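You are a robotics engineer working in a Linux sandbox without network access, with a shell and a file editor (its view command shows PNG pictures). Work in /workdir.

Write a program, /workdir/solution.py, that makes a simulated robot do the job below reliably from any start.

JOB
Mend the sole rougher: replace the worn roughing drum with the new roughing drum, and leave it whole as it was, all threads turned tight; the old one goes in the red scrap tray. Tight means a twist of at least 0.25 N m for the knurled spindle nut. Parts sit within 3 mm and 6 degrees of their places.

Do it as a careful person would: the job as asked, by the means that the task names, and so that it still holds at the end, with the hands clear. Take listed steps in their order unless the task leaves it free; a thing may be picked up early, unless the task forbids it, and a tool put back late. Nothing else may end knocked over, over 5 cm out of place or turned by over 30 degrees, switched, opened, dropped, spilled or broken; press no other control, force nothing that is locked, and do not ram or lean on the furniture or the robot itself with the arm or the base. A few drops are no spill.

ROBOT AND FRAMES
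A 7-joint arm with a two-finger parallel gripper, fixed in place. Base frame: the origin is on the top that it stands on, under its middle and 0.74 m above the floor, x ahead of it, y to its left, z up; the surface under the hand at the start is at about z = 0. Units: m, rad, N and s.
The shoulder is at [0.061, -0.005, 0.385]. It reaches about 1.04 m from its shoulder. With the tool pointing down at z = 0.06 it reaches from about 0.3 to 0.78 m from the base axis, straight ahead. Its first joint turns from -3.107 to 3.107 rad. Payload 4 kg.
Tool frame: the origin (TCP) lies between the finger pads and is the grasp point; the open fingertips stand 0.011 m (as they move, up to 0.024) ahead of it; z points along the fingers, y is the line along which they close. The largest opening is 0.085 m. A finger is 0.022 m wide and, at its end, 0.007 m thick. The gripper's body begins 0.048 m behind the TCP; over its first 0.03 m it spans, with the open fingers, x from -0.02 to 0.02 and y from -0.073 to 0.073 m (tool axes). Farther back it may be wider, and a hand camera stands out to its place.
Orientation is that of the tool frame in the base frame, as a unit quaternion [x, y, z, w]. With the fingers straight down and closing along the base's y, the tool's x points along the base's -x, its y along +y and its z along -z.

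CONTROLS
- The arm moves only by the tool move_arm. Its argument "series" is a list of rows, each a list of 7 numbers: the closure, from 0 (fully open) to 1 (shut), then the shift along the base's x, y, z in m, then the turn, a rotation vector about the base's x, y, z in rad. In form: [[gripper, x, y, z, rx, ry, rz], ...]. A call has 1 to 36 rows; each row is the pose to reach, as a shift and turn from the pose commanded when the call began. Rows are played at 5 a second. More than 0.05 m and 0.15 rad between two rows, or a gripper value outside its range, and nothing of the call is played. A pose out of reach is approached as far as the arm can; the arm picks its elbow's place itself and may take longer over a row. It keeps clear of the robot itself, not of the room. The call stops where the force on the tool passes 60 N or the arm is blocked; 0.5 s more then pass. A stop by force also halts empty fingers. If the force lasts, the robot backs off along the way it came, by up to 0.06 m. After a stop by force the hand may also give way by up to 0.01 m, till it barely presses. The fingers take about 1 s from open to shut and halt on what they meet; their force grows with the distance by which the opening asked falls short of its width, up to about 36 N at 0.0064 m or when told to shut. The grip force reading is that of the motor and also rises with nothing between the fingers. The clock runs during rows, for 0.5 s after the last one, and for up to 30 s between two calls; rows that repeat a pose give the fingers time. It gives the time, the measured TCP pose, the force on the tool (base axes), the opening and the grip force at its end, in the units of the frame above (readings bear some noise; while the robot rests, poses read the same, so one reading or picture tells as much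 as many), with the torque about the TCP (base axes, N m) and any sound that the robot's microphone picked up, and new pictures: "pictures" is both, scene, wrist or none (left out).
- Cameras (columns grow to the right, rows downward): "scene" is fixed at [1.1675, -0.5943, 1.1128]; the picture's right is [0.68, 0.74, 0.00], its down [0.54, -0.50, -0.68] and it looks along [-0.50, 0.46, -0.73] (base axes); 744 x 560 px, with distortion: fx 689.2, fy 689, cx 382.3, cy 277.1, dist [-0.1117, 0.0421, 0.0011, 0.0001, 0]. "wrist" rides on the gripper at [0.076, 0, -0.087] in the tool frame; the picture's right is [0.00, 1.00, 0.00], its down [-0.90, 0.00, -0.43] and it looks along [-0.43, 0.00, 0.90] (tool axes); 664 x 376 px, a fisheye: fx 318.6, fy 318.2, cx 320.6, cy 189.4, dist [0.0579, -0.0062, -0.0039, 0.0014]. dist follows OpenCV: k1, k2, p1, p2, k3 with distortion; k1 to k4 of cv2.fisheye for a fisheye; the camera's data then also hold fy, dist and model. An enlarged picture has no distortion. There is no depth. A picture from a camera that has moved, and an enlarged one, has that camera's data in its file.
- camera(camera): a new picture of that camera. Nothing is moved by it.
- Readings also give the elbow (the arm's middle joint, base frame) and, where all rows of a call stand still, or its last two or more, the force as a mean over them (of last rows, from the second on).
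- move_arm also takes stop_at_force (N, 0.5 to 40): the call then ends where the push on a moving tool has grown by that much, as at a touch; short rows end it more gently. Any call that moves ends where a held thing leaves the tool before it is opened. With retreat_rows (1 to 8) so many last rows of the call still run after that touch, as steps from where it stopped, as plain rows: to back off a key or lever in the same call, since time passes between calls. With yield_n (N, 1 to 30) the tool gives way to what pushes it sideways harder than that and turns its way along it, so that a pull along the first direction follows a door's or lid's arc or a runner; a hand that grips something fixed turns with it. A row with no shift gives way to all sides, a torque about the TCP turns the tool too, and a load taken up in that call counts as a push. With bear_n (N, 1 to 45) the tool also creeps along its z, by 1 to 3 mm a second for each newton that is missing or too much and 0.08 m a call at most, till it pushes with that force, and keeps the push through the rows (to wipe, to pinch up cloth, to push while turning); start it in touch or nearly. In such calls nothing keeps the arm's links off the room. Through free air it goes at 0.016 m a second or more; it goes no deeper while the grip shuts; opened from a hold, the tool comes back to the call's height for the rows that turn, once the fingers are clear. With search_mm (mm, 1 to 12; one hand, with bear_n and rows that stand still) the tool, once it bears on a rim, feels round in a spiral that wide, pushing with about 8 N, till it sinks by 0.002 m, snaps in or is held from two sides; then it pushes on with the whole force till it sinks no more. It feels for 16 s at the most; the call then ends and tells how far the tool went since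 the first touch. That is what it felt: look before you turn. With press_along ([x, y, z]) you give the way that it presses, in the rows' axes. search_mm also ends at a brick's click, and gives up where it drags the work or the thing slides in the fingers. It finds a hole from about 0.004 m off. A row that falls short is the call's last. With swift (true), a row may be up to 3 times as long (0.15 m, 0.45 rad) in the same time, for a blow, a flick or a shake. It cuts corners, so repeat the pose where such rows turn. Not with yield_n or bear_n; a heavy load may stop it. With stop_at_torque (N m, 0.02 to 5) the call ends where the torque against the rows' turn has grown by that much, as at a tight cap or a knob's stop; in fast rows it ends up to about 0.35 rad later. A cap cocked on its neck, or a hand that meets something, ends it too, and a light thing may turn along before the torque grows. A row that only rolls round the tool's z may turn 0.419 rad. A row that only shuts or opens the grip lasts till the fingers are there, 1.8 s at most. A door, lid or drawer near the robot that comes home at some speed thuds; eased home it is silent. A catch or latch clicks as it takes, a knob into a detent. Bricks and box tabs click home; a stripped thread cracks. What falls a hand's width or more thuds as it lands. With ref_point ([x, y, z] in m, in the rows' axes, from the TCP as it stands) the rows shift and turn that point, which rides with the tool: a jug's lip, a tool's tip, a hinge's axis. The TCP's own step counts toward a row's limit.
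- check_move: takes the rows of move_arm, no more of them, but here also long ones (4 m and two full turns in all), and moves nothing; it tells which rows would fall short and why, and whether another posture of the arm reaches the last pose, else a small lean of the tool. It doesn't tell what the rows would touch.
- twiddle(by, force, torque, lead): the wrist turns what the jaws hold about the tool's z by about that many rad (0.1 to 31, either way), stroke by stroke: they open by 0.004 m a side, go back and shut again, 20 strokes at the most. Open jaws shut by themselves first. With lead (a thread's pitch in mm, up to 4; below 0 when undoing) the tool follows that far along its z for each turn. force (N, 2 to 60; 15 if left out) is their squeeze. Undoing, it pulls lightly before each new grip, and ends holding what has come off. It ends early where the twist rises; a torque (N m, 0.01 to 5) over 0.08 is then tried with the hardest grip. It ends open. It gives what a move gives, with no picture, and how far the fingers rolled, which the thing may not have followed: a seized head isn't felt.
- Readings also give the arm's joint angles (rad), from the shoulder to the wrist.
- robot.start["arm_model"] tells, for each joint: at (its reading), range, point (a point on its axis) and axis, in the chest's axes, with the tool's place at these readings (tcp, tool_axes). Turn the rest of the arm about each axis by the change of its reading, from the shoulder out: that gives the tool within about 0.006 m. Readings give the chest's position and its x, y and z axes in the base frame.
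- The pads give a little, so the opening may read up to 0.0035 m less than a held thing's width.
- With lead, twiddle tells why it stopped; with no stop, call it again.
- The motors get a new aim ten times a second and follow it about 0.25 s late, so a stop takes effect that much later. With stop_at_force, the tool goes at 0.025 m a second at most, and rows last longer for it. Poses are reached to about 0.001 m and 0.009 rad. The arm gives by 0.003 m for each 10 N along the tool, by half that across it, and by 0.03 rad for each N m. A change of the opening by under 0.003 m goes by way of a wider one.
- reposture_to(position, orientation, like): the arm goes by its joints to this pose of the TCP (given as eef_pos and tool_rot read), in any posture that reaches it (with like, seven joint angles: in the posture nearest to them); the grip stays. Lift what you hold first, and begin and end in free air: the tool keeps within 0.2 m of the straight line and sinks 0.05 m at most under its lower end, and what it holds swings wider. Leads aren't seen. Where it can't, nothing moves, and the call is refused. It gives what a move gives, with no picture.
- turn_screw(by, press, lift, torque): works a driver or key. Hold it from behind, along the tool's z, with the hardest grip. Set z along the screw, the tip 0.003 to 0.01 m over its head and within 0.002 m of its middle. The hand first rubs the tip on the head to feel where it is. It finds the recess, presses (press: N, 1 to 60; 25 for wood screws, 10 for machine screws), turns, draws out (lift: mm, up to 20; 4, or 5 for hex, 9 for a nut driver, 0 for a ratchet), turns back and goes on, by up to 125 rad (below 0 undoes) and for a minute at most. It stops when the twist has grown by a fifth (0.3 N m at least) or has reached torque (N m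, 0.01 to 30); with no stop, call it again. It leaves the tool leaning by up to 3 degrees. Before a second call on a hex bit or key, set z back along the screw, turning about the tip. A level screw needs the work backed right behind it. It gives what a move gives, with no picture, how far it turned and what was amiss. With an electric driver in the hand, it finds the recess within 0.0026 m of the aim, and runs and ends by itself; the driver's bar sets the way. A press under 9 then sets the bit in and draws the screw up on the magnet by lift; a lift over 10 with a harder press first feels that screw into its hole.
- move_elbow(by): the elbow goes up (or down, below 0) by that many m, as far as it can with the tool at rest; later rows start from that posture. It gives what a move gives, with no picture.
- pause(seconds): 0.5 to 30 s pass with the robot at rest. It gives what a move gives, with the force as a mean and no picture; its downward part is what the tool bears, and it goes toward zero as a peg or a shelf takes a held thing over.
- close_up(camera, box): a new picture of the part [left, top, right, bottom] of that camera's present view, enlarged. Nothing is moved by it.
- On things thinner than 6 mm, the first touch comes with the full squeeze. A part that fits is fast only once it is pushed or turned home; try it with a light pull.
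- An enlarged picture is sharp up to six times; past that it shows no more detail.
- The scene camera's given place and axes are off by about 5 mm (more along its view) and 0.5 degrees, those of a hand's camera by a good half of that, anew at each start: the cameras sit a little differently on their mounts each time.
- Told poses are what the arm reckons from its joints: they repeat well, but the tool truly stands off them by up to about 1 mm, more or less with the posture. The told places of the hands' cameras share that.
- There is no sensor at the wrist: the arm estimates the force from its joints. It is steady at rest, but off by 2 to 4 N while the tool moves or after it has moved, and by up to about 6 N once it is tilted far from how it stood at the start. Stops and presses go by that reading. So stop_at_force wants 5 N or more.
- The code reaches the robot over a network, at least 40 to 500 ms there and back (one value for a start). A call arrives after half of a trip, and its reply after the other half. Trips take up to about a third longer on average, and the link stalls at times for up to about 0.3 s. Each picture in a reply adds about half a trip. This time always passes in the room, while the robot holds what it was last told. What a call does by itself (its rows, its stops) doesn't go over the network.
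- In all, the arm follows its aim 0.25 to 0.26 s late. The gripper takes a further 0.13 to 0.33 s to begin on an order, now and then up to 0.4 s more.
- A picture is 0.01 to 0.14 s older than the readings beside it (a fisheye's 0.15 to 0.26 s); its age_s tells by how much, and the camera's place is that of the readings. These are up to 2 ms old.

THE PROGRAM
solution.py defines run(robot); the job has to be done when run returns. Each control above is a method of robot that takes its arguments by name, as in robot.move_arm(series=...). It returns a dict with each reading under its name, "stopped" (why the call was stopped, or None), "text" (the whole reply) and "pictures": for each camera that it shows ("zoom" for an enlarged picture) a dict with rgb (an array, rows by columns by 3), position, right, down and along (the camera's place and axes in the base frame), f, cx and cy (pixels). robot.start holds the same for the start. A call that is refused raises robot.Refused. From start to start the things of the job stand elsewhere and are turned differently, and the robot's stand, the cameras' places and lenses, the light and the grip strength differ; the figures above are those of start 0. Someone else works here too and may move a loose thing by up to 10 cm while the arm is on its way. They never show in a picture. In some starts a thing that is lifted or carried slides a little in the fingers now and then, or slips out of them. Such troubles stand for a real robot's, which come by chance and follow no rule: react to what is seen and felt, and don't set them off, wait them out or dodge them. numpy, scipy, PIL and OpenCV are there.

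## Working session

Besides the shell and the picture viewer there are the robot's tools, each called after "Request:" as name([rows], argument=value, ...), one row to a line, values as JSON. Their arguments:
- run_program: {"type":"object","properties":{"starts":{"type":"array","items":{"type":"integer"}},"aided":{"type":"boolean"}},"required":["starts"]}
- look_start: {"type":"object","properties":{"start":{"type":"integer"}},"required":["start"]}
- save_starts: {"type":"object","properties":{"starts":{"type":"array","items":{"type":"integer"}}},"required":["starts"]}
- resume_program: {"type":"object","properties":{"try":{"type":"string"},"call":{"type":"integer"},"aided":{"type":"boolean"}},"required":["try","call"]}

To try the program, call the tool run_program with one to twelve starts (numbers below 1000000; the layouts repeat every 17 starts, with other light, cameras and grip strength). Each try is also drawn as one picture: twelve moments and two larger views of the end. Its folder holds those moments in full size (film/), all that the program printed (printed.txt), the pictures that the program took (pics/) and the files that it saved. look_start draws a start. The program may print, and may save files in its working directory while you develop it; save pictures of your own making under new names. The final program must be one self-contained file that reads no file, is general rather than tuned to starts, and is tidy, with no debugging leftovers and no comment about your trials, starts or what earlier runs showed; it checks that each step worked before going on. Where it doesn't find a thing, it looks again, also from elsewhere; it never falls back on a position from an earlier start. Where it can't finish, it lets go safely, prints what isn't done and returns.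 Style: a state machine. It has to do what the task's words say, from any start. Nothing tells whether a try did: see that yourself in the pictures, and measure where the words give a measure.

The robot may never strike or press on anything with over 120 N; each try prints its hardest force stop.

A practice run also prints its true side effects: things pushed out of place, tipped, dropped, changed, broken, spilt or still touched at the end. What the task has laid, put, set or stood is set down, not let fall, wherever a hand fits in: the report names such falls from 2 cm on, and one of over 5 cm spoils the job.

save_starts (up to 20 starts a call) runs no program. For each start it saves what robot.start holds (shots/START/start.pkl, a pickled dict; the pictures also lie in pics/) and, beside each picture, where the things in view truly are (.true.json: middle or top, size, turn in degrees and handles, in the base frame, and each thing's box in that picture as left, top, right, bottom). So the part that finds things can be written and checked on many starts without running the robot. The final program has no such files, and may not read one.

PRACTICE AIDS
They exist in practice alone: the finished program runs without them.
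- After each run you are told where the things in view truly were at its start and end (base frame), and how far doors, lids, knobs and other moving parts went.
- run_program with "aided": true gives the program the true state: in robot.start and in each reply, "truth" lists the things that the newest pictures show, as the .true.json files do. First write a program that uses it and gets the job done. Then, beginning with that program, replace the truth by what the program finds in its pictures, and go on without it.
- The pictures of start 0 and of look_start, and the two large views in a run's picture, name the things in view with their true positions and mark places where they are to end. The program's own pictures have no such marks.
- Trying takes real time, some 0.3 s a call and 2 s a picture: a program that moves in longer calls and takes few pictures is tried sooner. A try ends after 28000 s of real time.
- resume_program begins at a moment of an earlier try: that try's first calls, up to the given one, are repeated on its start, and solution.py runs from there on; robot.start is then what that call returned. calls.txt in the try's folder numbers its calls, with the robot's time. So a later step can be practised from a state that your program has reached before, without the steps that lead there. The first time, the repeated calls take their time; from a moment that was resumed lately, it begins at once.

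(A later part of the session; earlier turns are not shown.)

```bash
cd /workdir && cat dev/d_arm.py
```

```text
# ---------------------------------------------------------------- the arm

SHOULDER = np.array([0.06, 0.0, 0.385])
UPPER_ARM, FOREARM, HAND = 0.4208, 0.3144, 0.3095
WIDEST = 0.085
HALF_TURN = frame(turn=(0, 0, np.pi))


class Setback(Exception):
    """A move or a look did not come out as planned."""


class Hindered(Setback):
    """The arm cannot get to a pose."""


class Dropped(Setback):
    """The held part has left the fingers."""


def azimuth(position):
    return np.arctan2(position[1] - SHOULDER[1], position[0] - SHOULDER[0])


def forearm_axes(joints):
    return frame(turn=(0, 0, joints[0])) @ frame(turn=(0, joints[1] + joints[3], 0))


def joints_for(tool):
    """The posture with the elbow straight above the line from shoulder to wrist."""
    wrist = tool[:3, 3] - HAND * tool[:3, 2] - SHOULDER
    bend = np.arccos(np.clip((wrist @ wrist - UPPER_ARM ** 2 - FOREARM ** 2) / (2 * UPPER_ARM * FOREARM), -1, 1))
    pitch = (np.arctan2(np.hypot(*wrist[:2]), wrist[2])
             - np.arctan2(FOREARM * np.sin(bend), UPPER_ARM + FOREARM * np.cos(bend)))
    joints = np.array([np.arctan2(wrist[1], wrist[0]), pitch, 0, bend, 0, 0, 0])
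    hand = (inverse(forearm_axes(joints)) @ tool @ HALF_TURN)[:3, :3]
    sign = 1 if hand[0, 2] >= 0 else -1
    joints[4:] = (-np.arctan2(sign * hand[1, 2], sign * hand[0, 2]), sign * np.arccos(np.clip(hand[2, 2], -1, 1)),
                  -np.arctan2(sign * hand[2, 1], -sign * hand[2, 0]))
    return joints


def tool_at(joints):
    elbow = frame(SHOULDER, (0, 0, joints[0])) @ frame(turn=(0, joints[1], 0)) @ frame(UPPER_ARM * UP)
    wrist = frame(elbow[:3, 3]) @ forearm_axes(joints) @ frame(FOREARM * UP, -joints[4] * UP)
    return wrist @ frame(turn=(0, joints[5], 0)) @ frame(HAND * UP, -joints[6] * UP) @ HALF_TURN


def slack(joints):
    """How far the posture keeps from the ends of the joints' travel."""
    return min(2.9 - abs(joints[0]), joints[3] - 0.2, 2.5 - joints[3], 1.98 - abs(joints[5]), 2.7 - abs(joints[6]))


def strain(tool):
    """What a pose costs the arm: a rolled, straight or overbent wrist, and joints near their ends."""
    joints = joints_for(tool)
    if slack(joints) < 0:
        return np.inf
    straight = max(0.0, 0.3 - joints[5])
    return (0.15 + straight) * abs(joints[6]) + 2 * straight + 5 * max(0.0, 0.2 - slack(joints))


def hand_spheres(opening):
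    """Spheres (x, y, z, radius) in the tool frame that cover fingers, palm, cameras and wrist."""
    tip, half = fingertip(opening), opening / 2
    side = [(x, half + 0.004, tip - back, 0.0045) for x in (-0.007, 0.007) for back in (0.004, 0.014, 0.024, 0.034)]
    side += [(0, half + 0.008, tip - 0.025, 0.009), (0, half + 0.013, tip - 0.045, 0.014),
             (0, half / 2 + 0.032, -0.045, 0.015), (0, 0.053, -0.068, 0.021), (0, 0.025, -0.068, 0.021),
             (0.055, 0.03, -0.155, 0.025), (-0.046, 0.008, -0.105, 0.018), (-0.046, 0.008, -0.125, 0.018)]
    middle = [(0, 0, -0.068, 0.02), (0.083, 0, -0.107, 0.025), *((0, 0, -z, 0.045) for z in np.arange(0.12, 0.33, 0.04))]
    return np.vstack([side, np.multiply(side, (1, -1, 1, 1)), middle])


def gaps(tools, spheres, bodies):
    """For each sphere, the least gap that it keeps from the bodies over all the tool poses."""
    return (distance_to(bodies, np.array([apply(tool, spheres[:, :3]) for tool in tools])) - spheres[:, 3]).min(0)


def backed(tool, by):
    return tool @ frame(-by * UP)


def steps_between(start, end, stride):
    count = np.ceil(max(1, np.linalg.norm(end[:3, 3] - start[:3, 3]) / stride,
                        np.linalg.norm(turn_between(start, end)) / 0.13))
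    return [blend(start, end, k / count) for k in range(1, int(count) + 1)]


class Arm:
    """Moves the tool to absolute poses, and notices when it falls short or loses what it holds."""

    def __init__(self, robot):
        self.robot, self.reading = robot, robot.start
        self.aim, self.width, self.mount = self.tool, WIDEST, np.eye(4)
        self.held_width = None

    @property
    def tool(self):
        return frame(self.reading["eef_pos"], Rotation.from_quat(self.reading["tool_rot"]).as_rotvec())

    def view(self, camera="wrist"):
        picture = self.reading["pictures"][camera]
        return View(picture, self.tool, self.reading["opening"], self.mount) if camera == "wrist" else View(picture)

    def order(self, control, **arguments):
        """Calls a control of the robot; gives why it stopped."""
        self.reading = getattr(self.robot, control)(**arguments)
        stopped = self.reading["stopped"] or ""
        if self.held_width and ("left the tool" in stopped or self.reading["opening"] < self.held_width - 0.004):
            self.aim, self.held_width = self.tool, None
            raise Dropped("it has left the fingers")
        return "" if "left the tool" in stopped else stopped

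    def rows(self, poses):
        return np.array([[1 - self.width / WIDEST, *(pose - self.aim)[:3, 3], *turn_between(self.aim, pose)]
                         for pose in poses]).tolist()

    def play(self, poses, **options):
        """Goes through the poses; tells whether a touch that was asked for ended the move."""
        for first in range(0, len(poses), 20):
            part = poses[first:first + 20]
            stopped = self.order("move_arm", series=self.rows(part), **options)
            if "as much as was asked" in stopped:
                way = (part[-1] - self.aim)[:3, 3]
                self.aim = blend(self.aim, part[-1], (self.tool - self.aim)[:3, 3] @ way / (way @ way))
                return True
            if stopped or "out of reach" in self.reading["text"]:
                self.aim = self.tool
                raise Hindered(stopped or "a pose is out of reach")
            if self.reading["stopped"]:
                self.aim = self.tool
                return self.play(poses[first + int(np.argmin([apart(pose, self.aim) for pose in part])):], **options)
            self.aim = blend(part[-1], self.tool, 0 if "stop_at_force" in options else 0.3)
        return False

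    def line(self, target, stride=0.03):
        self.play(steps_between(self.aim, target, stride))

    def press_to(self, target, force):
        """Creeps towards the target till the tool stops twice at one place; tells whether it met anything."""
        last = None
        for _ in range(8):
            if not self.play(steps_between(self.aim, target, 0.005), stop_at_force=force):
                return False
            here = self.aim[:3, 3]
            if np.linalg.norm(target[:3, 3] - here) < 0.011 or last is not None and np.linalg.norm(here - last) < 0.001:
                break
            last = here
        return True

    def feel_down(self):
        """Bears on what stops the held part and feels round for the way on."""
        self.order("move_arm", series=self.rows([self.aim] * 3), bear_n=12, search_mm=5, press_along=[0, 0, -1])
        self.aim = self.tool

    def set_fingers(self, width):
        self.width, self.held_width = float(np.clip(width, 0, WIDEST)), None
        self.play([self.aim] * 3)

    def look(self, cameras="wrist"):
        self.play([self.aim] * 2, pictures=cameras)
        return self.view()

    def twiddle(self, **options):
        stopped = self.order("twiddle", **options)
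        self.aim = self.tool
        return stopped

    def unwind(self, height):
        """Rises into free air and takes the plain posture there."""
        if self.aim[2, 3] < height:
            with contextlib.suppress(Hindered):
                self.line(raised(self.aim, height - self.aim[2, 3]))
        bearing = azimuth(self.aim[:3, 3])
        home = hand_pose((*(SHOULDER[:2] + 0.42 * np.array([np.cos(bearing), np.sin(bearing)])), height), bearing)
        stopped = self.order("reposture_to", position=home[:3, 3].tolist(), like=joints_for(home).tolist(),
                             orientation=Rotation.from_matrix(home[:3, :3]).as_quat().tolist())
        self.aim = self.tool if stopped else home

    def route(self, target, spheres, bodies):
        """Up, across by the joints, and down to the target: the lowest such way that keeps clear of the bodies."""
        angles = self.reading["joint angles"]
        lifts = (0, 0.03, 0.06, 0.1, 0.15, 0.2, 0.26, 0.33)
        for first, last in sorted(itertools.product(lifts, repeat=2), key=sum):
            tops = raised(self.aim, first), raised(target, last)
            start, end = map(joints_for, tops)
            start[6] += 2 * np.pi * round((angles[4] + angles[6] - start[4] - start[6]) / (2 * np.pi))
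            if slack(end) < 0 or (first and not 0.2 < start[3] < 2.5):
                continue
            knots = [tool_at(start + share * (end - start)) for share in np.linspace(0, 1, 9)]
            length = sum(np.linalg.norm(b[:3, 3] - a[:3, 3]) for a, b in zip(knots, knots[1:]))
            turn = sum(np.linalg.norm(turn_between(a, b)) for a, b in zip(knots, knots[1:]))
            shares = np.linspace(0, 1, int(max(length / 0.032, turn / 0.12)) + 2)
            across = [tops[0], *(tool_at(start + share * (end - start)) for share in shares[1:-1]), tops[1]]
            if gaps(across, spheres, bodies).min() > 0.02:
                corners = [self.aim, *across, target]
                return [pose for a, b in zip(corners, corners[1:]) if not np.allclose(a, b, atol=1e-5)
                        for pose in steps_between(a, b, 0.04)]
        raise Hindered("there is no clear way")

    def travel(self, target, bodies, load=np.zeros((0, 3))):
        """Takes the hand, with a load given as points in the tool frame, to a pose in free air."""
        spheres = np.vstack([hand_spheres(max(self.width, self.reading["opening"])), np.pad(load, ((0, 0), (0, 1)))])
        height = 0.38 + load[:, 2].max(initial=0)
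        if abs(self.reading["joint angles"][2]) > 0.7:
            self.order("move_elbow", by=0.3)
        angles = self.reading["joint angles"]
        if not self.held_width and (abs(angles[2]) > 1.2 or abs(angles[4]) > 1.9):
            self.unwind(height)
        try:
            self.play(self.route(target, spheres, bodies))
        except Hindered:
            self.unwind(height)
            self.play(self.route(target, spheres, bodies))
```

```bash
cd /workdir && cat dev/c_sight.py dev/z_log.py
```

```text
# ---------------------------------------------------------------- seeing

def look_up(image, pixels):
    columns, rows = (np.clip(pixels[..., k] + 0.5, 0, image.shape[1 - k] - 1).astype(int) for k in (0, 1))
    return image[rows, columns]


class View:
    """One picture with its camera; a picture from the wrist also knows where the fingers hide things."""

    def __init__(self, picture, tool=None, opening=None, mount=np.eye(4)):
        self.lens, self.pose, self.grains = picture, frame(picture["position"]), {}
        axes = np.column_stack([picture[name] for name in ("right", "down", "along")])
        self.pose[:3, :3] = Rotation.from_matrix(axes).as_matrix()
        self.pose = self.pose @ mount
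        image = cv2.GaussianBlur(np.asarray(picture["rgb"], np.float32), (0, 0), 0.6)
        self.slopes = [cv2.Scharr(image, -1, *axis) / 32 for axis in ((1, 0), (0, 1))]
        self.open = np.zeros(image.shape[:2], np.uint8)
        self.open[3:-3, 3:-3] = 1
        if tool is not None:
            self.mask_fingers(tool, opening)
        shades = cv2.cvtColor(cv2.GaussianBlur(image, (0, 0), 0.8) / 255, cv2.COLOR_RGB2HSV).clip(0, (360, 1, 1))
        shades[..., 0] = (shades[..., 0] + 30) % 360 - 30
        self.colours = sum((cv2.inRange(shades, *np.transpose(ranges)) & self.open).astype(int) << bit
                           for bit, ranges in enumerate(COLOURS.values()))

    def mask_fingers(self, tool, opening):
        half, tip = opening / 2, fingertip(opening)
        for sign in (-1, 1):
            for box in (((-0.012, 0.012), (half - 0.0005, half + 0.009), (tip - 0.040, tip + 0.001)),
                        ((-0.016, 0.016), (half + 0.004, half + 0.018), (tip - 0.050, tip - 0.014)),
                        ((-0.022, 0.022), (half / 2 - 0.005, half / 2 + 0.055), (-0.060, tip - 0.040))):
                corners = np.array(list(itertools.product(*box))) * (1, sign, 1)
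                hull = cv2.convexHull(self.project(apply(tool, corners)).round().astype(np.int32))
                cv2.fillConvexPoly(self.open, hull, 0)

    def project(self, points, mount=np.eye(4)):
        local = apply(inverse(self.pose @ mount), points)
        depth = np.maximum(local[..., 2], 1e-4)
        x, y = local[..., 0] / depth, local[..., 1] / depth
        square, k = x * x + y * y, self.lens["dist"]
        if self.lens["model"] == "fisheye":
            radius = np.sqrt(square) + 1e-9
            angle = np.arctan(radius)
            scale = angle * np.polyval([*k[::-1], 1], angle * angle) / radius
            x, y = x * scale, y * scale
        else:
            square = np.minimum(square, 1.0)
            scale = np.polyval([k[4], k[1], k[0], 1], square)
            x, y = (x * scale + 2 * k[2] * x * y + k[3] * (square + 2 * x * x),
                    y * scale + 2 * k[3] * x * y + k[2] * (square + 2 * y * y))
        return np.stack([self.lens["f"] * x + self.lens["cx"], self.lens["fy"] * y + self.lens["cy"]], -1)

    def grain(self, blur):
        """The direction of the picture's edges, as a complex number at twice the angle of their normal."""
        if blur not in self.grains:
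            dx, dy = self.slopes
            xx, xy, yy = (cv2.GaussianBlur((a * b).sum(-1) * self.open, (0, 0), blur)
                          for a, b in ((dx, dx), (dx, dy), (dy, dy)))
            self.grains[blur] = (xx - yy + 2j * xy) / (xx + yy + 60 / blur) * self.open
        return self.grains[blur]

    def scan(self, shape, pose, steps):
        """Tries the pose on a grid spanned by two steps; gives the best agreement of edges and colours, and where."""
        grid = np.array(list(itertools.product(range(-SCAN, SCAN + 1), repeat=2)))

        def pixels(points):
            at = self.project(apply(pose, points) + np.vstack([np.zeros(3), steps])[:, None])
            return at[0] + np.tensordot(grid, at[1:] - at[0], 1)

        eye = apply(inverse(pose), self.pose[:3, 3])
        patches, colours = shape.patches_facing(eye)
        colour = (look_up(self.colours, pixels(patches)) >> colours & 1).mean(1) if len(patches) else np.ones(1)
        if colour.max() < 0.3:
            return 0.0, pose
        edges = shape.edges_facing(eye)
        edges = edges[::len(edges) // 120 + 1]
        edges = edges[~shape.hides(eye, edges[:, 0])]
        at, ahead = (self.project(apply(pose, edges[:, 0] + share * edges[:, 1])) for share in (0, 1e-4))
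        direction = np.exp(-2j * np.angle((ahead - at) @ (1, 1j)))
        stride = np.linalg.norm(steps[0]) * self.lens["f"] / np.linalg.norm(eye - shape.middle)
        grain = look_up(self.grain(float(np.clip(round(0.7 * stride) / 2, 1, 4))), pixels(edges[:, 0]))
        score = -(grain * direction).real.mean(1) * np.minimum(0.3 + colour, 1)
        return score.max(), shifted(pose, grid[score.argmax()] @ steps)

    def match(self, shape, pose, others, reach, mount):
        """For the shape's visible edge samples: the sample, its normal in the picture, the nearest edge, its merit."""
        edges = shape.edges_facing(apply(inverse(pose), self.pose[:3, 3]))
        world = apply(pose, edges[:, 0])
        pixels = self.project(world, mount)
        along = self.project(world + 1e-4 * edges[:, 1] @ pose[:3, :3].T, mount) - pixels
        length = np.linalg.norm(along, axis=1)
        seen = (look_up(self.open, pixels) > 0) & (length > 0.25 * np.median(length))
        seen[seen] = ~hidden_by([(shape, pose), *others], self.pose[:3, 3], world[seen])
        if not seen.any():
            return np.zeros((0, 3)), np.zeros((0, 2)), np.zeros((0, 2)), np.zeros(0)
        pixels, along = pixels[seen], along[seen] / length[seen, None]
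        normals = along[:, ::-1] * (1, -1)
        steps = np.arange(-reach - 0.5, reach + 0.75, 0.5)
        probes = (pixels[:, None] + steps[:, None] * normals[:, None]).astype(np.float32)
        slopes = np.stack([cv2.remap(slope, probes, None, cv2.INTER_CUBIC) for slope in self.slopes], -1)
        across, askew = ((np.einsum("nsck,nk->nsc", slopes, way) ** 2).sum(-1) for way in (normals, along))
        strength = np.sqrt(np.maximum(across - 2 * askew, 0))
        before, middle, after = strength[:, :-2], strength[:, 1:-1], strength[:, 2:]
        merit = (middle >= before) * (middle > after) * middle / (middle + 8) * look_up(self.open, probes[:, 1:-1])
        best = np.argmax(merit * np.exp(-(steps[1:-1] / reach) ** 2), 1)
        before, middle, after, merit = (rows[np.arange(len(best)), best] for rows in (before, middle, after, merit))
        offsets = steps[1:-1][best] + np.clip((after - before) / (4 * (2 * middle - before - after) + 1e-6), -0.5, 0.5)
        return edges[seen, 0], normals, pixels + offsets[:, None] * normals, merit

    def colour_share(self, shape, pose, others):
        """How well the least fitting of the shape's colours shows where it should."""
        patches, colours = shape.patches_facing(apply(inverse(pose), self.pose[:3, 3]))
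        world = apply(pose, patches)
        seen = look_up(self.open, self.project(world)) > 0
        seen &= ~hidden_by([(shape, pose), *others], self.pose[:3, 3], world)
        hits = look_up(self.colours, self.project(world)) >> colours & 1
        shares = [hits[seen & (colours == bit)] for bit in set(colours)]
        return min([share.mean() for share in shares if len(share) > 2], default=0.5)


SCAN = 7
Sighting = collections.namedtuple("Sighting", "rating pose mount")


def fit(shape, pose, views, doubt, others=(), mount_doubt=(0,) * 6, reaches=(5, 3, 2, 2)):
    """Pulls a shape's edges onto those in the views. The doubts are those of the pose, along and about the
    shape's own axes, and of the camera's mount. The rating tells how much of the shape was then seen."""
    doubt = np.r_[doubt, mount_doubt]
    free, change = np.flatnonzero(doubt), np.zeros(12)

    def changed(change):
        return (pose @ frame(shape.middle + change[:3], change[3:6]) @ frame(-shape.middle),
                frame(change[6:9], change[9:]))

    def misses(change):
        moved, mount = changed(change)
        return np.concatenate([((view.project(apply(moved, points), mount) - found) * normals).sum(1)
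                               for view, (points, normals, found, _) in zip(views, matches)])

    for reach in reaches:
        moved, mount = changed(change)
        matches = [view.match(shape, moved, others, reach, mount) for view in views]
        merit = np.concatenate([match[3] for match in matches])
        if len(merit) < 20:
            return Sighting(0.0, pose, np.eye(4))
        miss, step = misses(change), np.zeros(len(free))
        slope = np.column_stack([(misses(change + 1e-6 * np.eye(12)[k]) - miss) / 1e-6 for k in free])
        for _ in range(6):
            weight = merit / (1 + ((miss + slope @ step) / (0.4 * reach)) ** 2) ** 2
            step = -np.linalg.solve((slope.T * weight) @ slope + np.diag(doubt[free] ** -2.0),
                                    (slope.T * weight) @ miss + change[free] / doubt[free] ** 2)
        change[free] += step
    moved, mount = changed(change)
    met = np.minimum(2.5 * merit, 1) * np.exp(-(miss + slope @ step) ** 2)
    seen = np.array([len(match[3]) for match in matches])
    due = np.array([len(shape.edges_facing(apply(inverse(moved), view.pose[:3, 3]))) for view in views])
    colour = np.average([view.colour_share(shape, moved, others) for view in views], weights=seen)
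    edges = met.sum() / max(seen.sum(), 0.45 * due.max())
    return Sighting(edges * min(0.2 + 1.3 * colour, 1), moved, mount)


def best_of(sightings):
    return max(sightings, key=lambda sighting: sighting.rating, default=Sighting(0.0, None, None))


def scan_step(shape):
    return np.clip(shape.radius / 12, 0.0015, 0.008)


def turns_of(shape, period=2 * np.pi):
    """Turns about the vertical, so close that a scan at one of them meets the shape's edges."""
    count = max(1, int(np.ceil(period * shape.radius / (2.5 * scan_step(shape)))))
    return [upright(0, 0, 0, period * k / count) for k in range(count)]


def search(shape, views, stances, around, extent, doubt, others=()):
    """The best sighting of a shape in one of some stances (poses over the origin) within a level square."""
    step = scan_step(shape)
    count = int(np.ceil(extent / ((2 * SCAN + 1) * step) - 0.5))
    cells = np.array(list(itertools.product(range(-count, count + 1), repeat=2))) * (2 * SCAN + 1) * step + around[:2]
    middles = np.column_stack([cells, np.full(len(cells), apply(stances[0], shape.middle)[2])])
    core = shape.middle + 0.7 * (shape.points[::5] - shape.middle)
    scans = []
    for view in views:
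        gaps = cv2.distanceTransform(1 - (view.colours >> shape.colours[-1] & 1).astype(np.uint8), cv2.DIST_L2, 3)
        size = (SCAN * step + shape.radius / 2) * view.lens["f"] / np.linalg.norm(middles - view.pose[:3, 3], axis=1)
        pixels = view.project(middles)
        inside = ((pixels > -size[:, None]) & (pixels < np.add(view.open.shape[::-1], size[:, None]))).all(1)
        scans += [view.scan(shape, shifted(stance, (*cell, 0)), step * np.eye(3)[:2])
                  for cell in cells[inside & (look_up(gaps, pixels) < size)] for stance in stances]
    ranked = (pose for score, pose in sorted(scans, key=lambda scan: -scan[0]) if score > 0.1)
    vacant = (pose for pose in ranked if not others or np.mean(distance_to(others, apply(pose, core)) < 0) < 0.3)
    return best_of(fit(shape, pose, views, doubt, others) for pose in itertools.islice(vacant, 6 * len(views) + 2))


# ---- DEV ONLY
import json as _json, time as _time
np.set_printoptions(precision=1,suppress=True,linewidth=200)
_N={'guard':'spindle guard','spindle nut':'knurled spindle nut','clamp flange':'clamp flange','brass brush':'brass brush','spacer':'spindle spacer','worn drum':'worn roughing drum','new drum':'new roughing drum'}
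_LIMIT=520
class _Tap:
    def __init__(s,r):
        s.r=r; s.start=r.start; s.Refused=r.Refused; s.log=[]; s.tag='start'; s.n=0; s.out=open('trace.txt','w'); s.truth=None; s.note(r.start)
    def note(s,x):
        if x.get('pictures'):
            s.truth=x.get('truth')
            s.log.append(dict(tag=s.tag,call=s.n,tool=frame(x['eef_pos'],Rotation.from_quat(x['tool_rot']).as_rotvec()).tolist(),w=x['opening'],cams=list(x['pictures']),truth=x.get('truth')))
            _json.dump(s.log,open('log.json','w'))
    def say(s,*a): print(*a,file=s.out,flush=True)
    def __getattr__(s,name):
        def call(**k):
            assert s.n<_LIMIT,'too many calls'
            x=getattr(s.r,name)(**k); s.n+=1; s.note(x)
            extra=[l[:150] for l in x['text'].split('\n') if l and not l.startswith('joints allow') and l.split(':')[0] not in ('mean force','time_s','eef_pos','tool_rot','contact_force','moment','opening','grasp_force','joint angles','elbow','chest position','chest axes')]
            s.say(f"  {s.n} {name}[{len(k.get('series',[]))}{' '+k['pictures'] if 'pictures' in k else ''}] t={x['time_s']} p={x['eef_pos']} F={x['contact_force']} w={x['opening']} g={x['grasp_force']} q={np.round(x['joint angles'],2).tolist()}",extra or '')
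            return x
        return call
    def err(s,part,pose):
        if pose is None: return 'none'
        for t in s.truth or []:
            if t['name']==_N[part.name]:
                return f"err={(apply(pose,part.shape.middle)-t['centre'])*1e3} lean={np.degrees(lean_of(pose)):.1f}/{t['tilt']}"+(f" yaw={np.degrees(wrap((yaw_of(pose)-np.radians(t['yaw']))*2*np.pi/part.period))*part.period/2/np.pi:.1f}" if part.period else '')
        return f'at={pose[:3,3]*1e3} lean={np.degrees(lean_of(pose)):.1f}'
def _wrap(cls,name,before=None,after=None):
    f=getattr(cls,name)
    def g(self,*a,**k):
        if before: before(self,*a)
        r=f(self,*a,**k)
        if after: after(self,r,*a)
        return r
    setattr(cls,name,g)
def _hook(tap):
    for st in State:
        if st is not State.DONE:
            def b(m,st=st):
                tap.tag=st.name.lower()+' '+(m.part.name if m.steps else ''); tap.say('STATE',tap.tag,m.steps[0][1] if m.steps else '')
                if st is State.GRASP: tap.say('  grip cost %.2f'%m.grip.cost,np.round(joints_for(m.grip.tool),2).tolist())
            _wrap(Mending,st.name.lower(),b)
    _wrap(Mending,'sight',None,lambda m,r,v:tap.say(f'  SIGHT {tap.tag} {r.rating:.2f}',tap.err(m.part,r.pose)))
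    _wrap(Mending,'find_fallen',None,lambda m,r,*a:(tap.say(f'  FALLEN {tap.tag} {r.rating:.2f}',tap.err(m.part,r.pose)),))
    def bh(m,v): m._h=m.held
    _wrap(Mending,'measure_held',bh,lambda m,r,v:tap.say(f'  HELD {tap.tag} {r:.2f} shift={(m.held-m._h)[:3,3]*1e3}',tap.err(m.part,m.arm.tool@m.held)))
    _wrap(Mending,'calibrate',None,lambda m,r,v:tap.say('  CAL',m.machine[:3,3]*1e3,'%.2f'%np.degrees(yaw_of(m.machine)),m.arm.mount[:3,3]*1e3,np.round(np.degrees(turn_between(np.eye(4),m.arm.mount)),2).tolist(),tap.err(guard,raised(m.machine,.034))))
    _wrap(Mending,'survey',None,lambda m,r:tap.say('  SURVEY tray',m.tray[:3,3]*1e3,'leaflet',None if m.leaflet is None else m.leaflet[:3,3]*1e3,'drum',m.places[new_drum][:3,3]*1e3))
    _wrap(Mending,'recover',lambda m,st,e:(tap.say('SETBACK',st,repr(e)),print('call',tap.n,end=' ')))
    _wrap(Arm,'unwind',lambda a,h:tap.say('  UNWIND'))
def run(robot):
    tap=_Tap(robot); _hook(tap); m=Mending(tap); m.run(); tap.say('END',m.steps==[]); print('cpu %.0f'%_time.process_time())
```

```bash
cd /workdir && sed -n 1,330p dev/e_job.py
```

```text
# ---------------------------------------------------------------- the parts and how they are held

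Hold = collections.namedtuple("Hold", "centre width floor headings")
Grasp = collections.namedtuple("Grasp", "cost tool pose hold")
ALL_ROUND = np.arange(24) * np.pi / 12
SQUEEZE = 0.0055
PITCH, THREAD_START, TIGHT = 1.75, 0.138, 0.4
TILT_RANGE = (-0.8, 1.05)


@dataclasses.dataclass(eq=False)
class Part:
    name: str
    shape: Shape
    seat: float  # height of its foot on the machine
    holds: list  # the usual one first; the fingertips keep above a hold's floor
    period: float = 0.0  # the least turn about its axis after which it looks the same; 0 for a round part
    tilt: float = 0.0  # the hand's usual tilt, which keeps the palm off the spindle
    reversible: bool = False


guard = Part("guard", GUARD, GUARD_SEAT, [Hold((0, 0.012, 0.137), 0.014, 0.130, (0, np.pi)),
                                         Hold((0, 0.012, 0.137), 0.042, 0.130, (np.pi / 2, -np.pi / 2))], 2 * np.pi)
nut = Part("spindle nut", NUT, 0.128, [Hold((0, 0, 0.011), 0.036, 0.003, ALL_ROUND)], np.pi / 5)
flange = Part("clamp flange", FLANGE, 0.116, [Hold((0, 0, 0.006), 0.0405, 0.002, ALL_ROUND)], reversible=True)
brush = Part("brass brush", BRUSH, 0.092, [Hold((0, 0, 0.018), 0.0343, 0.0135, ALL_ROUND),
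                                           Hold((0, 0, 0.006), 0.070, 0.002, ALL_ROUND)])
spacer = Part("spacer", SPACER, 0.078, [Hold((0, 0, 0.007), 0.0285, 0.002, ALL_ROUND)], reversible=True)
worn_drum, new_drum = (
    Part(name, shape, 0.042, [Hold((0, 0, 0.018), 0.0507, 0.005, ALL_ROUND)], tilt=0.61, reversible=True)
    for name, shape in (("worn drum", WORN_DRUM), ("new drum", NEW_DRUM)))

ASIDE, IN_TRAY, SEATED = "laid aside", "put in the scrap tray", "fitted to the machine"
STACK = [spacer, brush, flange, nut, guard]
STEPS = [*((part, ASIDE) for part in STACK[::-1]), (worn_drum, IN_TRAY), *((part, SEATED) for part in [new_drum, *STACK])]

LEVEL = (0.01, 0.01, 0.001, 0, 0, 0.15)
LOOSE = (0.01, 0.01, 0.01, 0.15, 0.15, 0.15)
SEEN = 0.42


def hand_on(hold, heading, tilt):
    """The tool's pose in the frame of a part that it grips."""
    tool = frame(hold.centre) @ backed(hand_pose((0, 0, 0), heading, tilt), fingertip(hold.width) - hold.width / 7)
    return raised(tool, hold.floor - lowest_fingertip(tool, hold)) if abs(tilt) < 1.1 else tool


def lowest_fingertip(tool, hold):
    corners = [(x, y, fingertip(hold.width)) for x in (-0.011, 0.011) for y in (-hold.width / 2, hold.width / 2)]
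    return apply(tool, corners)[:, 2].min()


def bottom_of(part, pose):
    return apply(pose, part.shape.points)[:, 2].min()


def turned_over(part, pose):
    return pose @ frame(part.shape.middle, (np.pi, 0, 0)) @ frame(-part.shape.middle)


def swivelled(pose, pivot, turn):
    return frame(pivot, turn) @ frame(-pivot) @ pose


def stances(part, leans, level):
    """The ways in which a part may rest on a level, at some leans of its axis, with its middle over the origin."""
    poses = []
    for lean in leans:
        if part.reversible and lean > np.pi / 2:
            continue
        steep = abs(np.sin(lean)) < 0.01
        rolls = np.arange(8) * np.pi / 4 if part is guard and not steep else [0]
        period = part.period if steep else np.pi if part.reversible and lean == np.pi / 2 else 2 * np.pi
        for turn, roll in itertools.product(turns_of(part.shape, period), rolls):
            pose = turn @ frame(turn=(0, lean, 0)) @ upright(0, 0, 0, roll) @ frame(-part.shape.middle)
            poses.append(raised(pose, level - bottom_of(part, pose)))
    return poses


# ---------------------------------------------------------------- the job

class State(enum.Enum):
    SURVEY, CHOOSE, APPROACH, GRASP, UNSCREW, LIFT, CARRY, LOWER, SCREW, RELEASE, HUNT, GIVE_UP, FINISH, DONE = range(14)


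class Mending:
    """The state machine: each state is the method of its name, and gives the next state."""

    def __init__(self, robot):
        self.arm = Arm(robot)
        self.steps = list(STEPS)
        self.machine = self.tray = self.leaflet = None
        self.scene_shift = np.eye(4)
        self.spots = self.room = None  # places on the table, and how much bare table lies round each
        self.places = {}  # where each part was last seen or put
        self.grip = self.held = None  # the chosen grasp, and the part's pose in the tool frame while it is held
        self.goal = self.setting = None  # where the held part is going, and the pose that it is to have there
        self.failures = []  # tool poses that did not work in this step
        self.troubles, self.tight, self.fallen = 0, False, False

    @property
    def part(self):
        return self.steps[0][0]

    def run(self):
        state = State.SURVEY
        while state is not State.DONE:
            try:
                state = getattr(self, state.name.lower())()
            except (Setback, self.arm.robot.Refused) as setback:
                state = self.recover(state, setback)

    def recover(self, state, setback):
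        print(f"{state.name.lower()} ({self.part.name if self.steps else 'end'}): {setback}")
        self.troubles += 1
        if state in (State.GIVE_UP, State.FINISH):
            return State.FINISH if state is State.GIVE_UP else State.DONE
        if isinstance(setback, Dropped):
            self.places[self.part], self.held, self.fallen = self.arm.tool @ self.held, None, True
        if self.troubles > 10:
            return State.GIVE_UP
        if state is State.SURVEY:
            return State.SURVEY
        return State.HUNT if self.held is None else State.LIFT

    # ------------------------------------------------------------ what is where

    def bodies(self, without=None):
        fixed = [(BASE, self.machine), (SPINDLE, self.machine), (WALLS, self.machine), (ROBOT_STAND, np.eye(4)),
                 (TRAY_WALLS, self.tray), (LEAFLET_STAND, self.leaflet)]
        loose = [(part.shape, pose) for part, pose in self.places.items() if part is not without]
        return [(shape, pose) for shape, pose in fixed + loose if pose is not None]

    def on_axis(self, pose):
        return apart(pose, self.machine) < 0.005 and pose[2, 3] > 0.025 and lean_of(pose) < 0.3

    def achieved(self, part, goal):
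        pose = self.places[part]
        if goal == IN_TRAY:
            middle = apply(inverse(self.tray) @ pose, part.shape.middle)
            return np.abs(middle[:2]).max() < 0.045 and middle[2] < 0.036
        if goal == ASIDE:
            return lean_of(pose) < 0.1 and pose[2, 3] < 0.003 and self.room_at(pose[None, :3, 3], part)[0] > -0.025
        seat = raised(self.machine, part.seat)
        turned = abs(wrap(yaw_of(pose) - yaw_of(seat))) if part is guard else 0
        return (np.linalg.norm(pose[:3, 3] - seat[:3, 3]) < 0.003 and max(lean_of(pose), turned) < 0.07
                and (self.tight or part is not nut))

    def room_at(self, spots, part):
        """By how much the part, stood on each spot, would leave more room than the fingers need."""
        others = [body for body in self.bodies(part) if body[0] is not GUARD] + [(TRAY, self.tray)]
        room = distance_to(others, spots * (1, 1, 0) + 0.003 * UP)
        if part is not guard and guard in self.places:
            room = np.minimum(room, np.linalg.norm(spots[:, :2] - self.places[guard][:2, 3], axis=1) - 0.09)
        return room - self.footprint(part)

    @staticmethod
    def footprint(part):
        return 0.085 if part is guard else part.shape.points[:, 0].max() + 0.03

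    def parking_spots(self, part):
        """Free places on the table in easy reach, the best first; the tall guard keeps away from the work."""
        room = np.minimum(self.room - self.footprint(part), self.room_at(self.spots, part))
        reach = np.linalg.norm(self.spots[:, :2] - SHOULDER[:2], axis=1)
        way = np.linalg.norm(self.spots[:, :2] - self.machine[:2, 3], axis=1)
        merit = 10 * np.minimum(room, 0.015) + np.minimum(self.room, 0.09)
        merit -= 10 * np.maximum(0, np.maximum(0.37 - reach, reach - 0.62))
        if part is guard:
            work = [np.linalg.norm(self.spots[:, :2] - pose[:2, 3], axis=1) for pose in (self.tray, self.places[new_drum])]
            merit += 0.5 * np.minimum(np.min(work, 0), 0.2) - 0.3 * np.abs(way - 0.3)
        else:
            merit -= 0.3 * way
        for _ in range(10):
            spot = self.spots[merit.argmax()]
            merit[np.linalg.norm(self.spots - spot, axis=1) < 0.04] = -np.inf
            yield frame(spot)

    def map_table(self, views):
        """Finds the bare table round the machine."""
        x, y = np.meshgrid(np.arange(-0.45, 0.45, 0.01), np.arange(-0.32, 0.2, 0.01))
        cells = apply(self.machine, np.column_stack([x.ravel(), y.ravel(), np.zeros(x.size)]))
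        votes = np.zeros(x.size)
        for view in views:
            pixels = view.project(cells)
            seen = look_up(view.open, pixels) * ~hidden_by(self.bodies(), view.pose[:3, 3], cells)
            votes += seen * (3.0 * (look_up(view.colours, pixels) >> list(COLOURS).index("table") & 1) - 2)
        bare = np.pad((votes > 0).reshape(x.shape), 1).astype(np.uint8)
        self.spots, self.room = cells, 0.01 * cv2.distanceTransform(bare, cv2.DIST_L2, 5)[1:-1, 1:-1].ravel()

    # ------------------------------------------------------------ looking

    def travel(self, target):
        load = np.zeros((0, 3)) if self.held is None else apply(self.held, self.part.shape.points[::5])
        self.arm.travel(target, [(TABLE, np.eye(4)), *self.bodies()], load)

    def look_over(self, position, height, roll, cameras="wrist"):
        """A picture from above a place, or from as near to it as the arm can come in the clear."""
        way = position[:2] - SHOULDER[:2]
        above = SHOULDER[:2] + way * np.clip(np.linalg.norm(way), 0.28, 0.64) / np.linalg.norm(way)
        tool = hand_pose((*above, height), azimuth(position) + roll)
        while gaps([tool], hand_spheres(WIDEST), self.bodies()).min() < 0.04 and tool[2, 3] < 0.38:
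            tool = raised(tool, 0.02)
        self.travel(tool)
        return self.arm.look(cameras)

    def scene_view(self):
        view = self.arm.view("scene")
        view.pose = self.scene_shift @ view.pose
        return view

    def look_about(self, first):
        """Pictures from above one place on the bench after another, beginning with the given one."""
        if self.machine is None:
            way = first[:2] - SHOULDER[:2]
            places = [np.r_[SHOULDER[:2] + reach * way / np.linalg.norm(way), 0] for reach in (0.3, 0.55)]
        else:
            grid = apply(self.machine, list(itertools.product((-0.36, -0.12, 0.12, 0.36), (-0.15, 0.1), [0])))
            reach = np.linalg.norm((grid - SHOULDER)[:, :2], axis=1)
            places = sorted(grid[(reach > 0.2) & (reach < 0.8)], key=lambda place: np.linalg.norm(place - first))
        for place in [first, *places]:
            views = [self.look_over(place, 0.38, -1.2), self.look_over(place, 0.38, 1.2, "both")]
            yield place, views + [self.scene_view()]

    def find_machine(self):
        def batches():
            yield [self.arm.view(camera) for camera in ("scene", "wrist") if camera in self.arm.reading["pictures"]]
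            yield from (views for _, views in self.look_about(self.arm.aim[:3, 3]))

        for views in batches():
            sighting = best_of(search(MACHINE, [view], turns_of(MACHINE), SHOULDER, 0.85, LEVEL) for view in views)
            if sighting.rating > SEEN:
                return sighting.pose
        raise Setback("the machine is nowhere to be seen")

    def calibrate(self, views):
        """Finds the machine's exact pose together with the error of the wrist camera's mount."""
        stance = upright(0, 0, 0, yaw_of(self.machine))
        seeming = [search(MACHINE, [view], [stance], self.machine[:3, 3], 0.02, LEVEL) for view in views]
        if min(sighting.rating for sighting in seeming) < 0.25:
            raise Setback("the machine does not show from all sides")
        places = np.array([sighting.pose[:3, 3] * (1, 1, 0) for sighting in seeming])
        axes = np.array([np.hstack([np.eye(3), -view.pose[:3, :3]]) for view in views])
        solved = np.linalg.solve(np.einsum("vij,vik->jk", axes, axes) + np.diag([0, 0, 9, 0.1, 0.1, 0.1]),
                                 np.einsum("vij,vi->j", axes, places))
        for view in views:
            view.pose = view.pose @ frame(solved[3:])
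        start = upright(*solved[:2], 0, yaw_of(seeming[0].pose))
        sighting = fit(MACHINE, start, views, (0.003, 0.003, 0.0003, 0, 0, 0.03), (),
                       (0.004,) * 3 + (0.006,) * 3, (6, 5, 4, 3, 2, 2))
        if sighting.rating < SEEN:
            raise Setback("the views of the machine do not agree")
        for view in views:
            view.pose = view.pose @ sighting.mount
        self.machine, self.arm.mount = sighting.pose, self.arm.mount @ frame(solved[3:]) @ sighting.mount

    def find_on_table(self, name, shape, turns, views, around):
        """Looks for a standing thing in the given pictures, and then from elsewhere."""
        others = [body for body in self.bodies() if body[0] is not TRAY_WALLS or shape is not TRAY]
        for place, views in itertools.chain([(around, views)], self.look_about(around)):
            for batch in [views, *([view] for view in views)]:
                sighting = search(shape, batch, turns, place, 0.55, LEVEL, others)
                if sighting.rating > SEEN:
                    return sighting.pose
        raise Setback(f"the {name} is nowhere to be seen")

    def sight(self, view):
        """Looks for the part where it is believed to be, or as far from there as someone may have pushed it."""
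        part, pose = self.part, self.places[self.part]
        standing, threaded = lean_of(pose) < 0.01, self.on_axis(pose)
        turns = turns_of(part.shape, part.period if standing and not (threaded and part is guard) else 0)
        stance = shifted(pose, -pose[:3, 3] * (1, 1, 0))
        doubt = (0.001, 0.001, 0.004, 0.02, 0.02, 0.15) if threaded else LEVEL if standing else np.divide(LOOSE, 4)
        if threaded:
            return best_of(fit(part.shape, pose @ turn, [view], doubt, self.bodies(part)) for turn in turns)
        for extent in (0.01, 0.13):
            sighting = search(part.shape, [view], [turn @ stance for turn in turns], pose[:3, 3], extent, doubt,
                              self.bodies(part))
            if sighting.rating > 0.65:
                break
        return sighting

    def measure_held(self, view):
        """Finds how the part sits between the fingers now: it may have slid or swivelled."""
        part, tool = self.part, self.arm.tool

        def fitted(poses):
            return [fit(part.shape, pose, [view], (0.004, 0.004, 0.006, 0.05, 0.05, 0.1), self.bodies()) for pose in poses]

        steps = 0.001 * tool[:3, [0, 2]].T
        swivels = np.arange(-4, 5) * (0.035 if part is guard else 0.07)
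        pivot = apply(tool @ self.held, self.grip.hold.centre)
        scans = [view.scan(part.shape, swivelled(shifted(tool @ self.held @ turn, slide * steps[1]), pivot, by * tool[:3, 1]), steps)
                 for turn in turns_of(part.shape, part.period if part is nut else 0) for slide in (0, 12) for by in swivels]
        best = best_of(fitted([tool @ self.held, *(pose for _, pose in sorted(scans, key=lambda scan: -scan[0])[:4])]))
        pivot = apply(best.pose, self.grip.hold.centre)
        other = best_of(fitted(swivelled(best.pose, pivot, by * tool[:3, 1]) for by in swivels[[2, 3, 5, 6]]))
        best = other if other.rating > best.rating + 0.03 else best
        if best.rating > SEEN:
            self.held = inverse(tool) @ best.pose
        return best.rating

    def find_fallen(self, views, around, extent, guesses=()):
        """Looks for the part in any position: on the table, in the tray, on the machine's base, or on the spindle."""
        part, machine = self.part, self.machine[:3, 3]
        stacked = [bottom_of(other, pose) + 2 * other.shape.middle[2] for other, pose in self.places.items()
                   if other not in (part, guard) and self.on_axis(pose)]
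        levels = [(0.0, around, extent), (0.015, self.tray[:3, 3], 0.06), (BLOCK_TOP, machine, 0.1),
                  *((level, machine, 0.03) for level in (max(stacked, default=new_drum.seat), SPINDLE_TOP))]
        levels = [(level, *min((around, extent), region, key=lambda square: square[1])) for level, *region in levels
                  if np.abs(region[0] - around)[:2].max() < extent + region[1]]
        found = [fit(part.shape, pose, views, LOOSE, self.bodies(part), reaches=(9, 6, 4, 3, 2, 2)) for pose in guesses]
        for leans in ((0, np.pi / 2, np.pi), np.radians((25, 55, 125, 155))):
            found += [search(part.shape, views, stances(part, leans, level), *region, LOOSE, self.bodies(part))
                      for level, *region in levels]
            if best_of(found).rating > 0.7:
                break
        return best_of(found)

    def settled(self, pose):
        """The pose, stood exactly upright on the table or centred on the spindle if it nearly is so."""
        part = self.part
        if part.reversible and lean_of(pose) > np.pi / 2:
            pose = turned_over(part, pose)
        if lean_of(pose) < 0.12 and abs(pose[2, 3]) < 0.004:
            return upright(*pose[:2, 3], 0, yaw_of(pose))
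        if self.on_axis(pose) and part is not guard:
            return upright(*self.machine[:2, 3], pose[2, 3], yaw_of(pose))
        return pose
```

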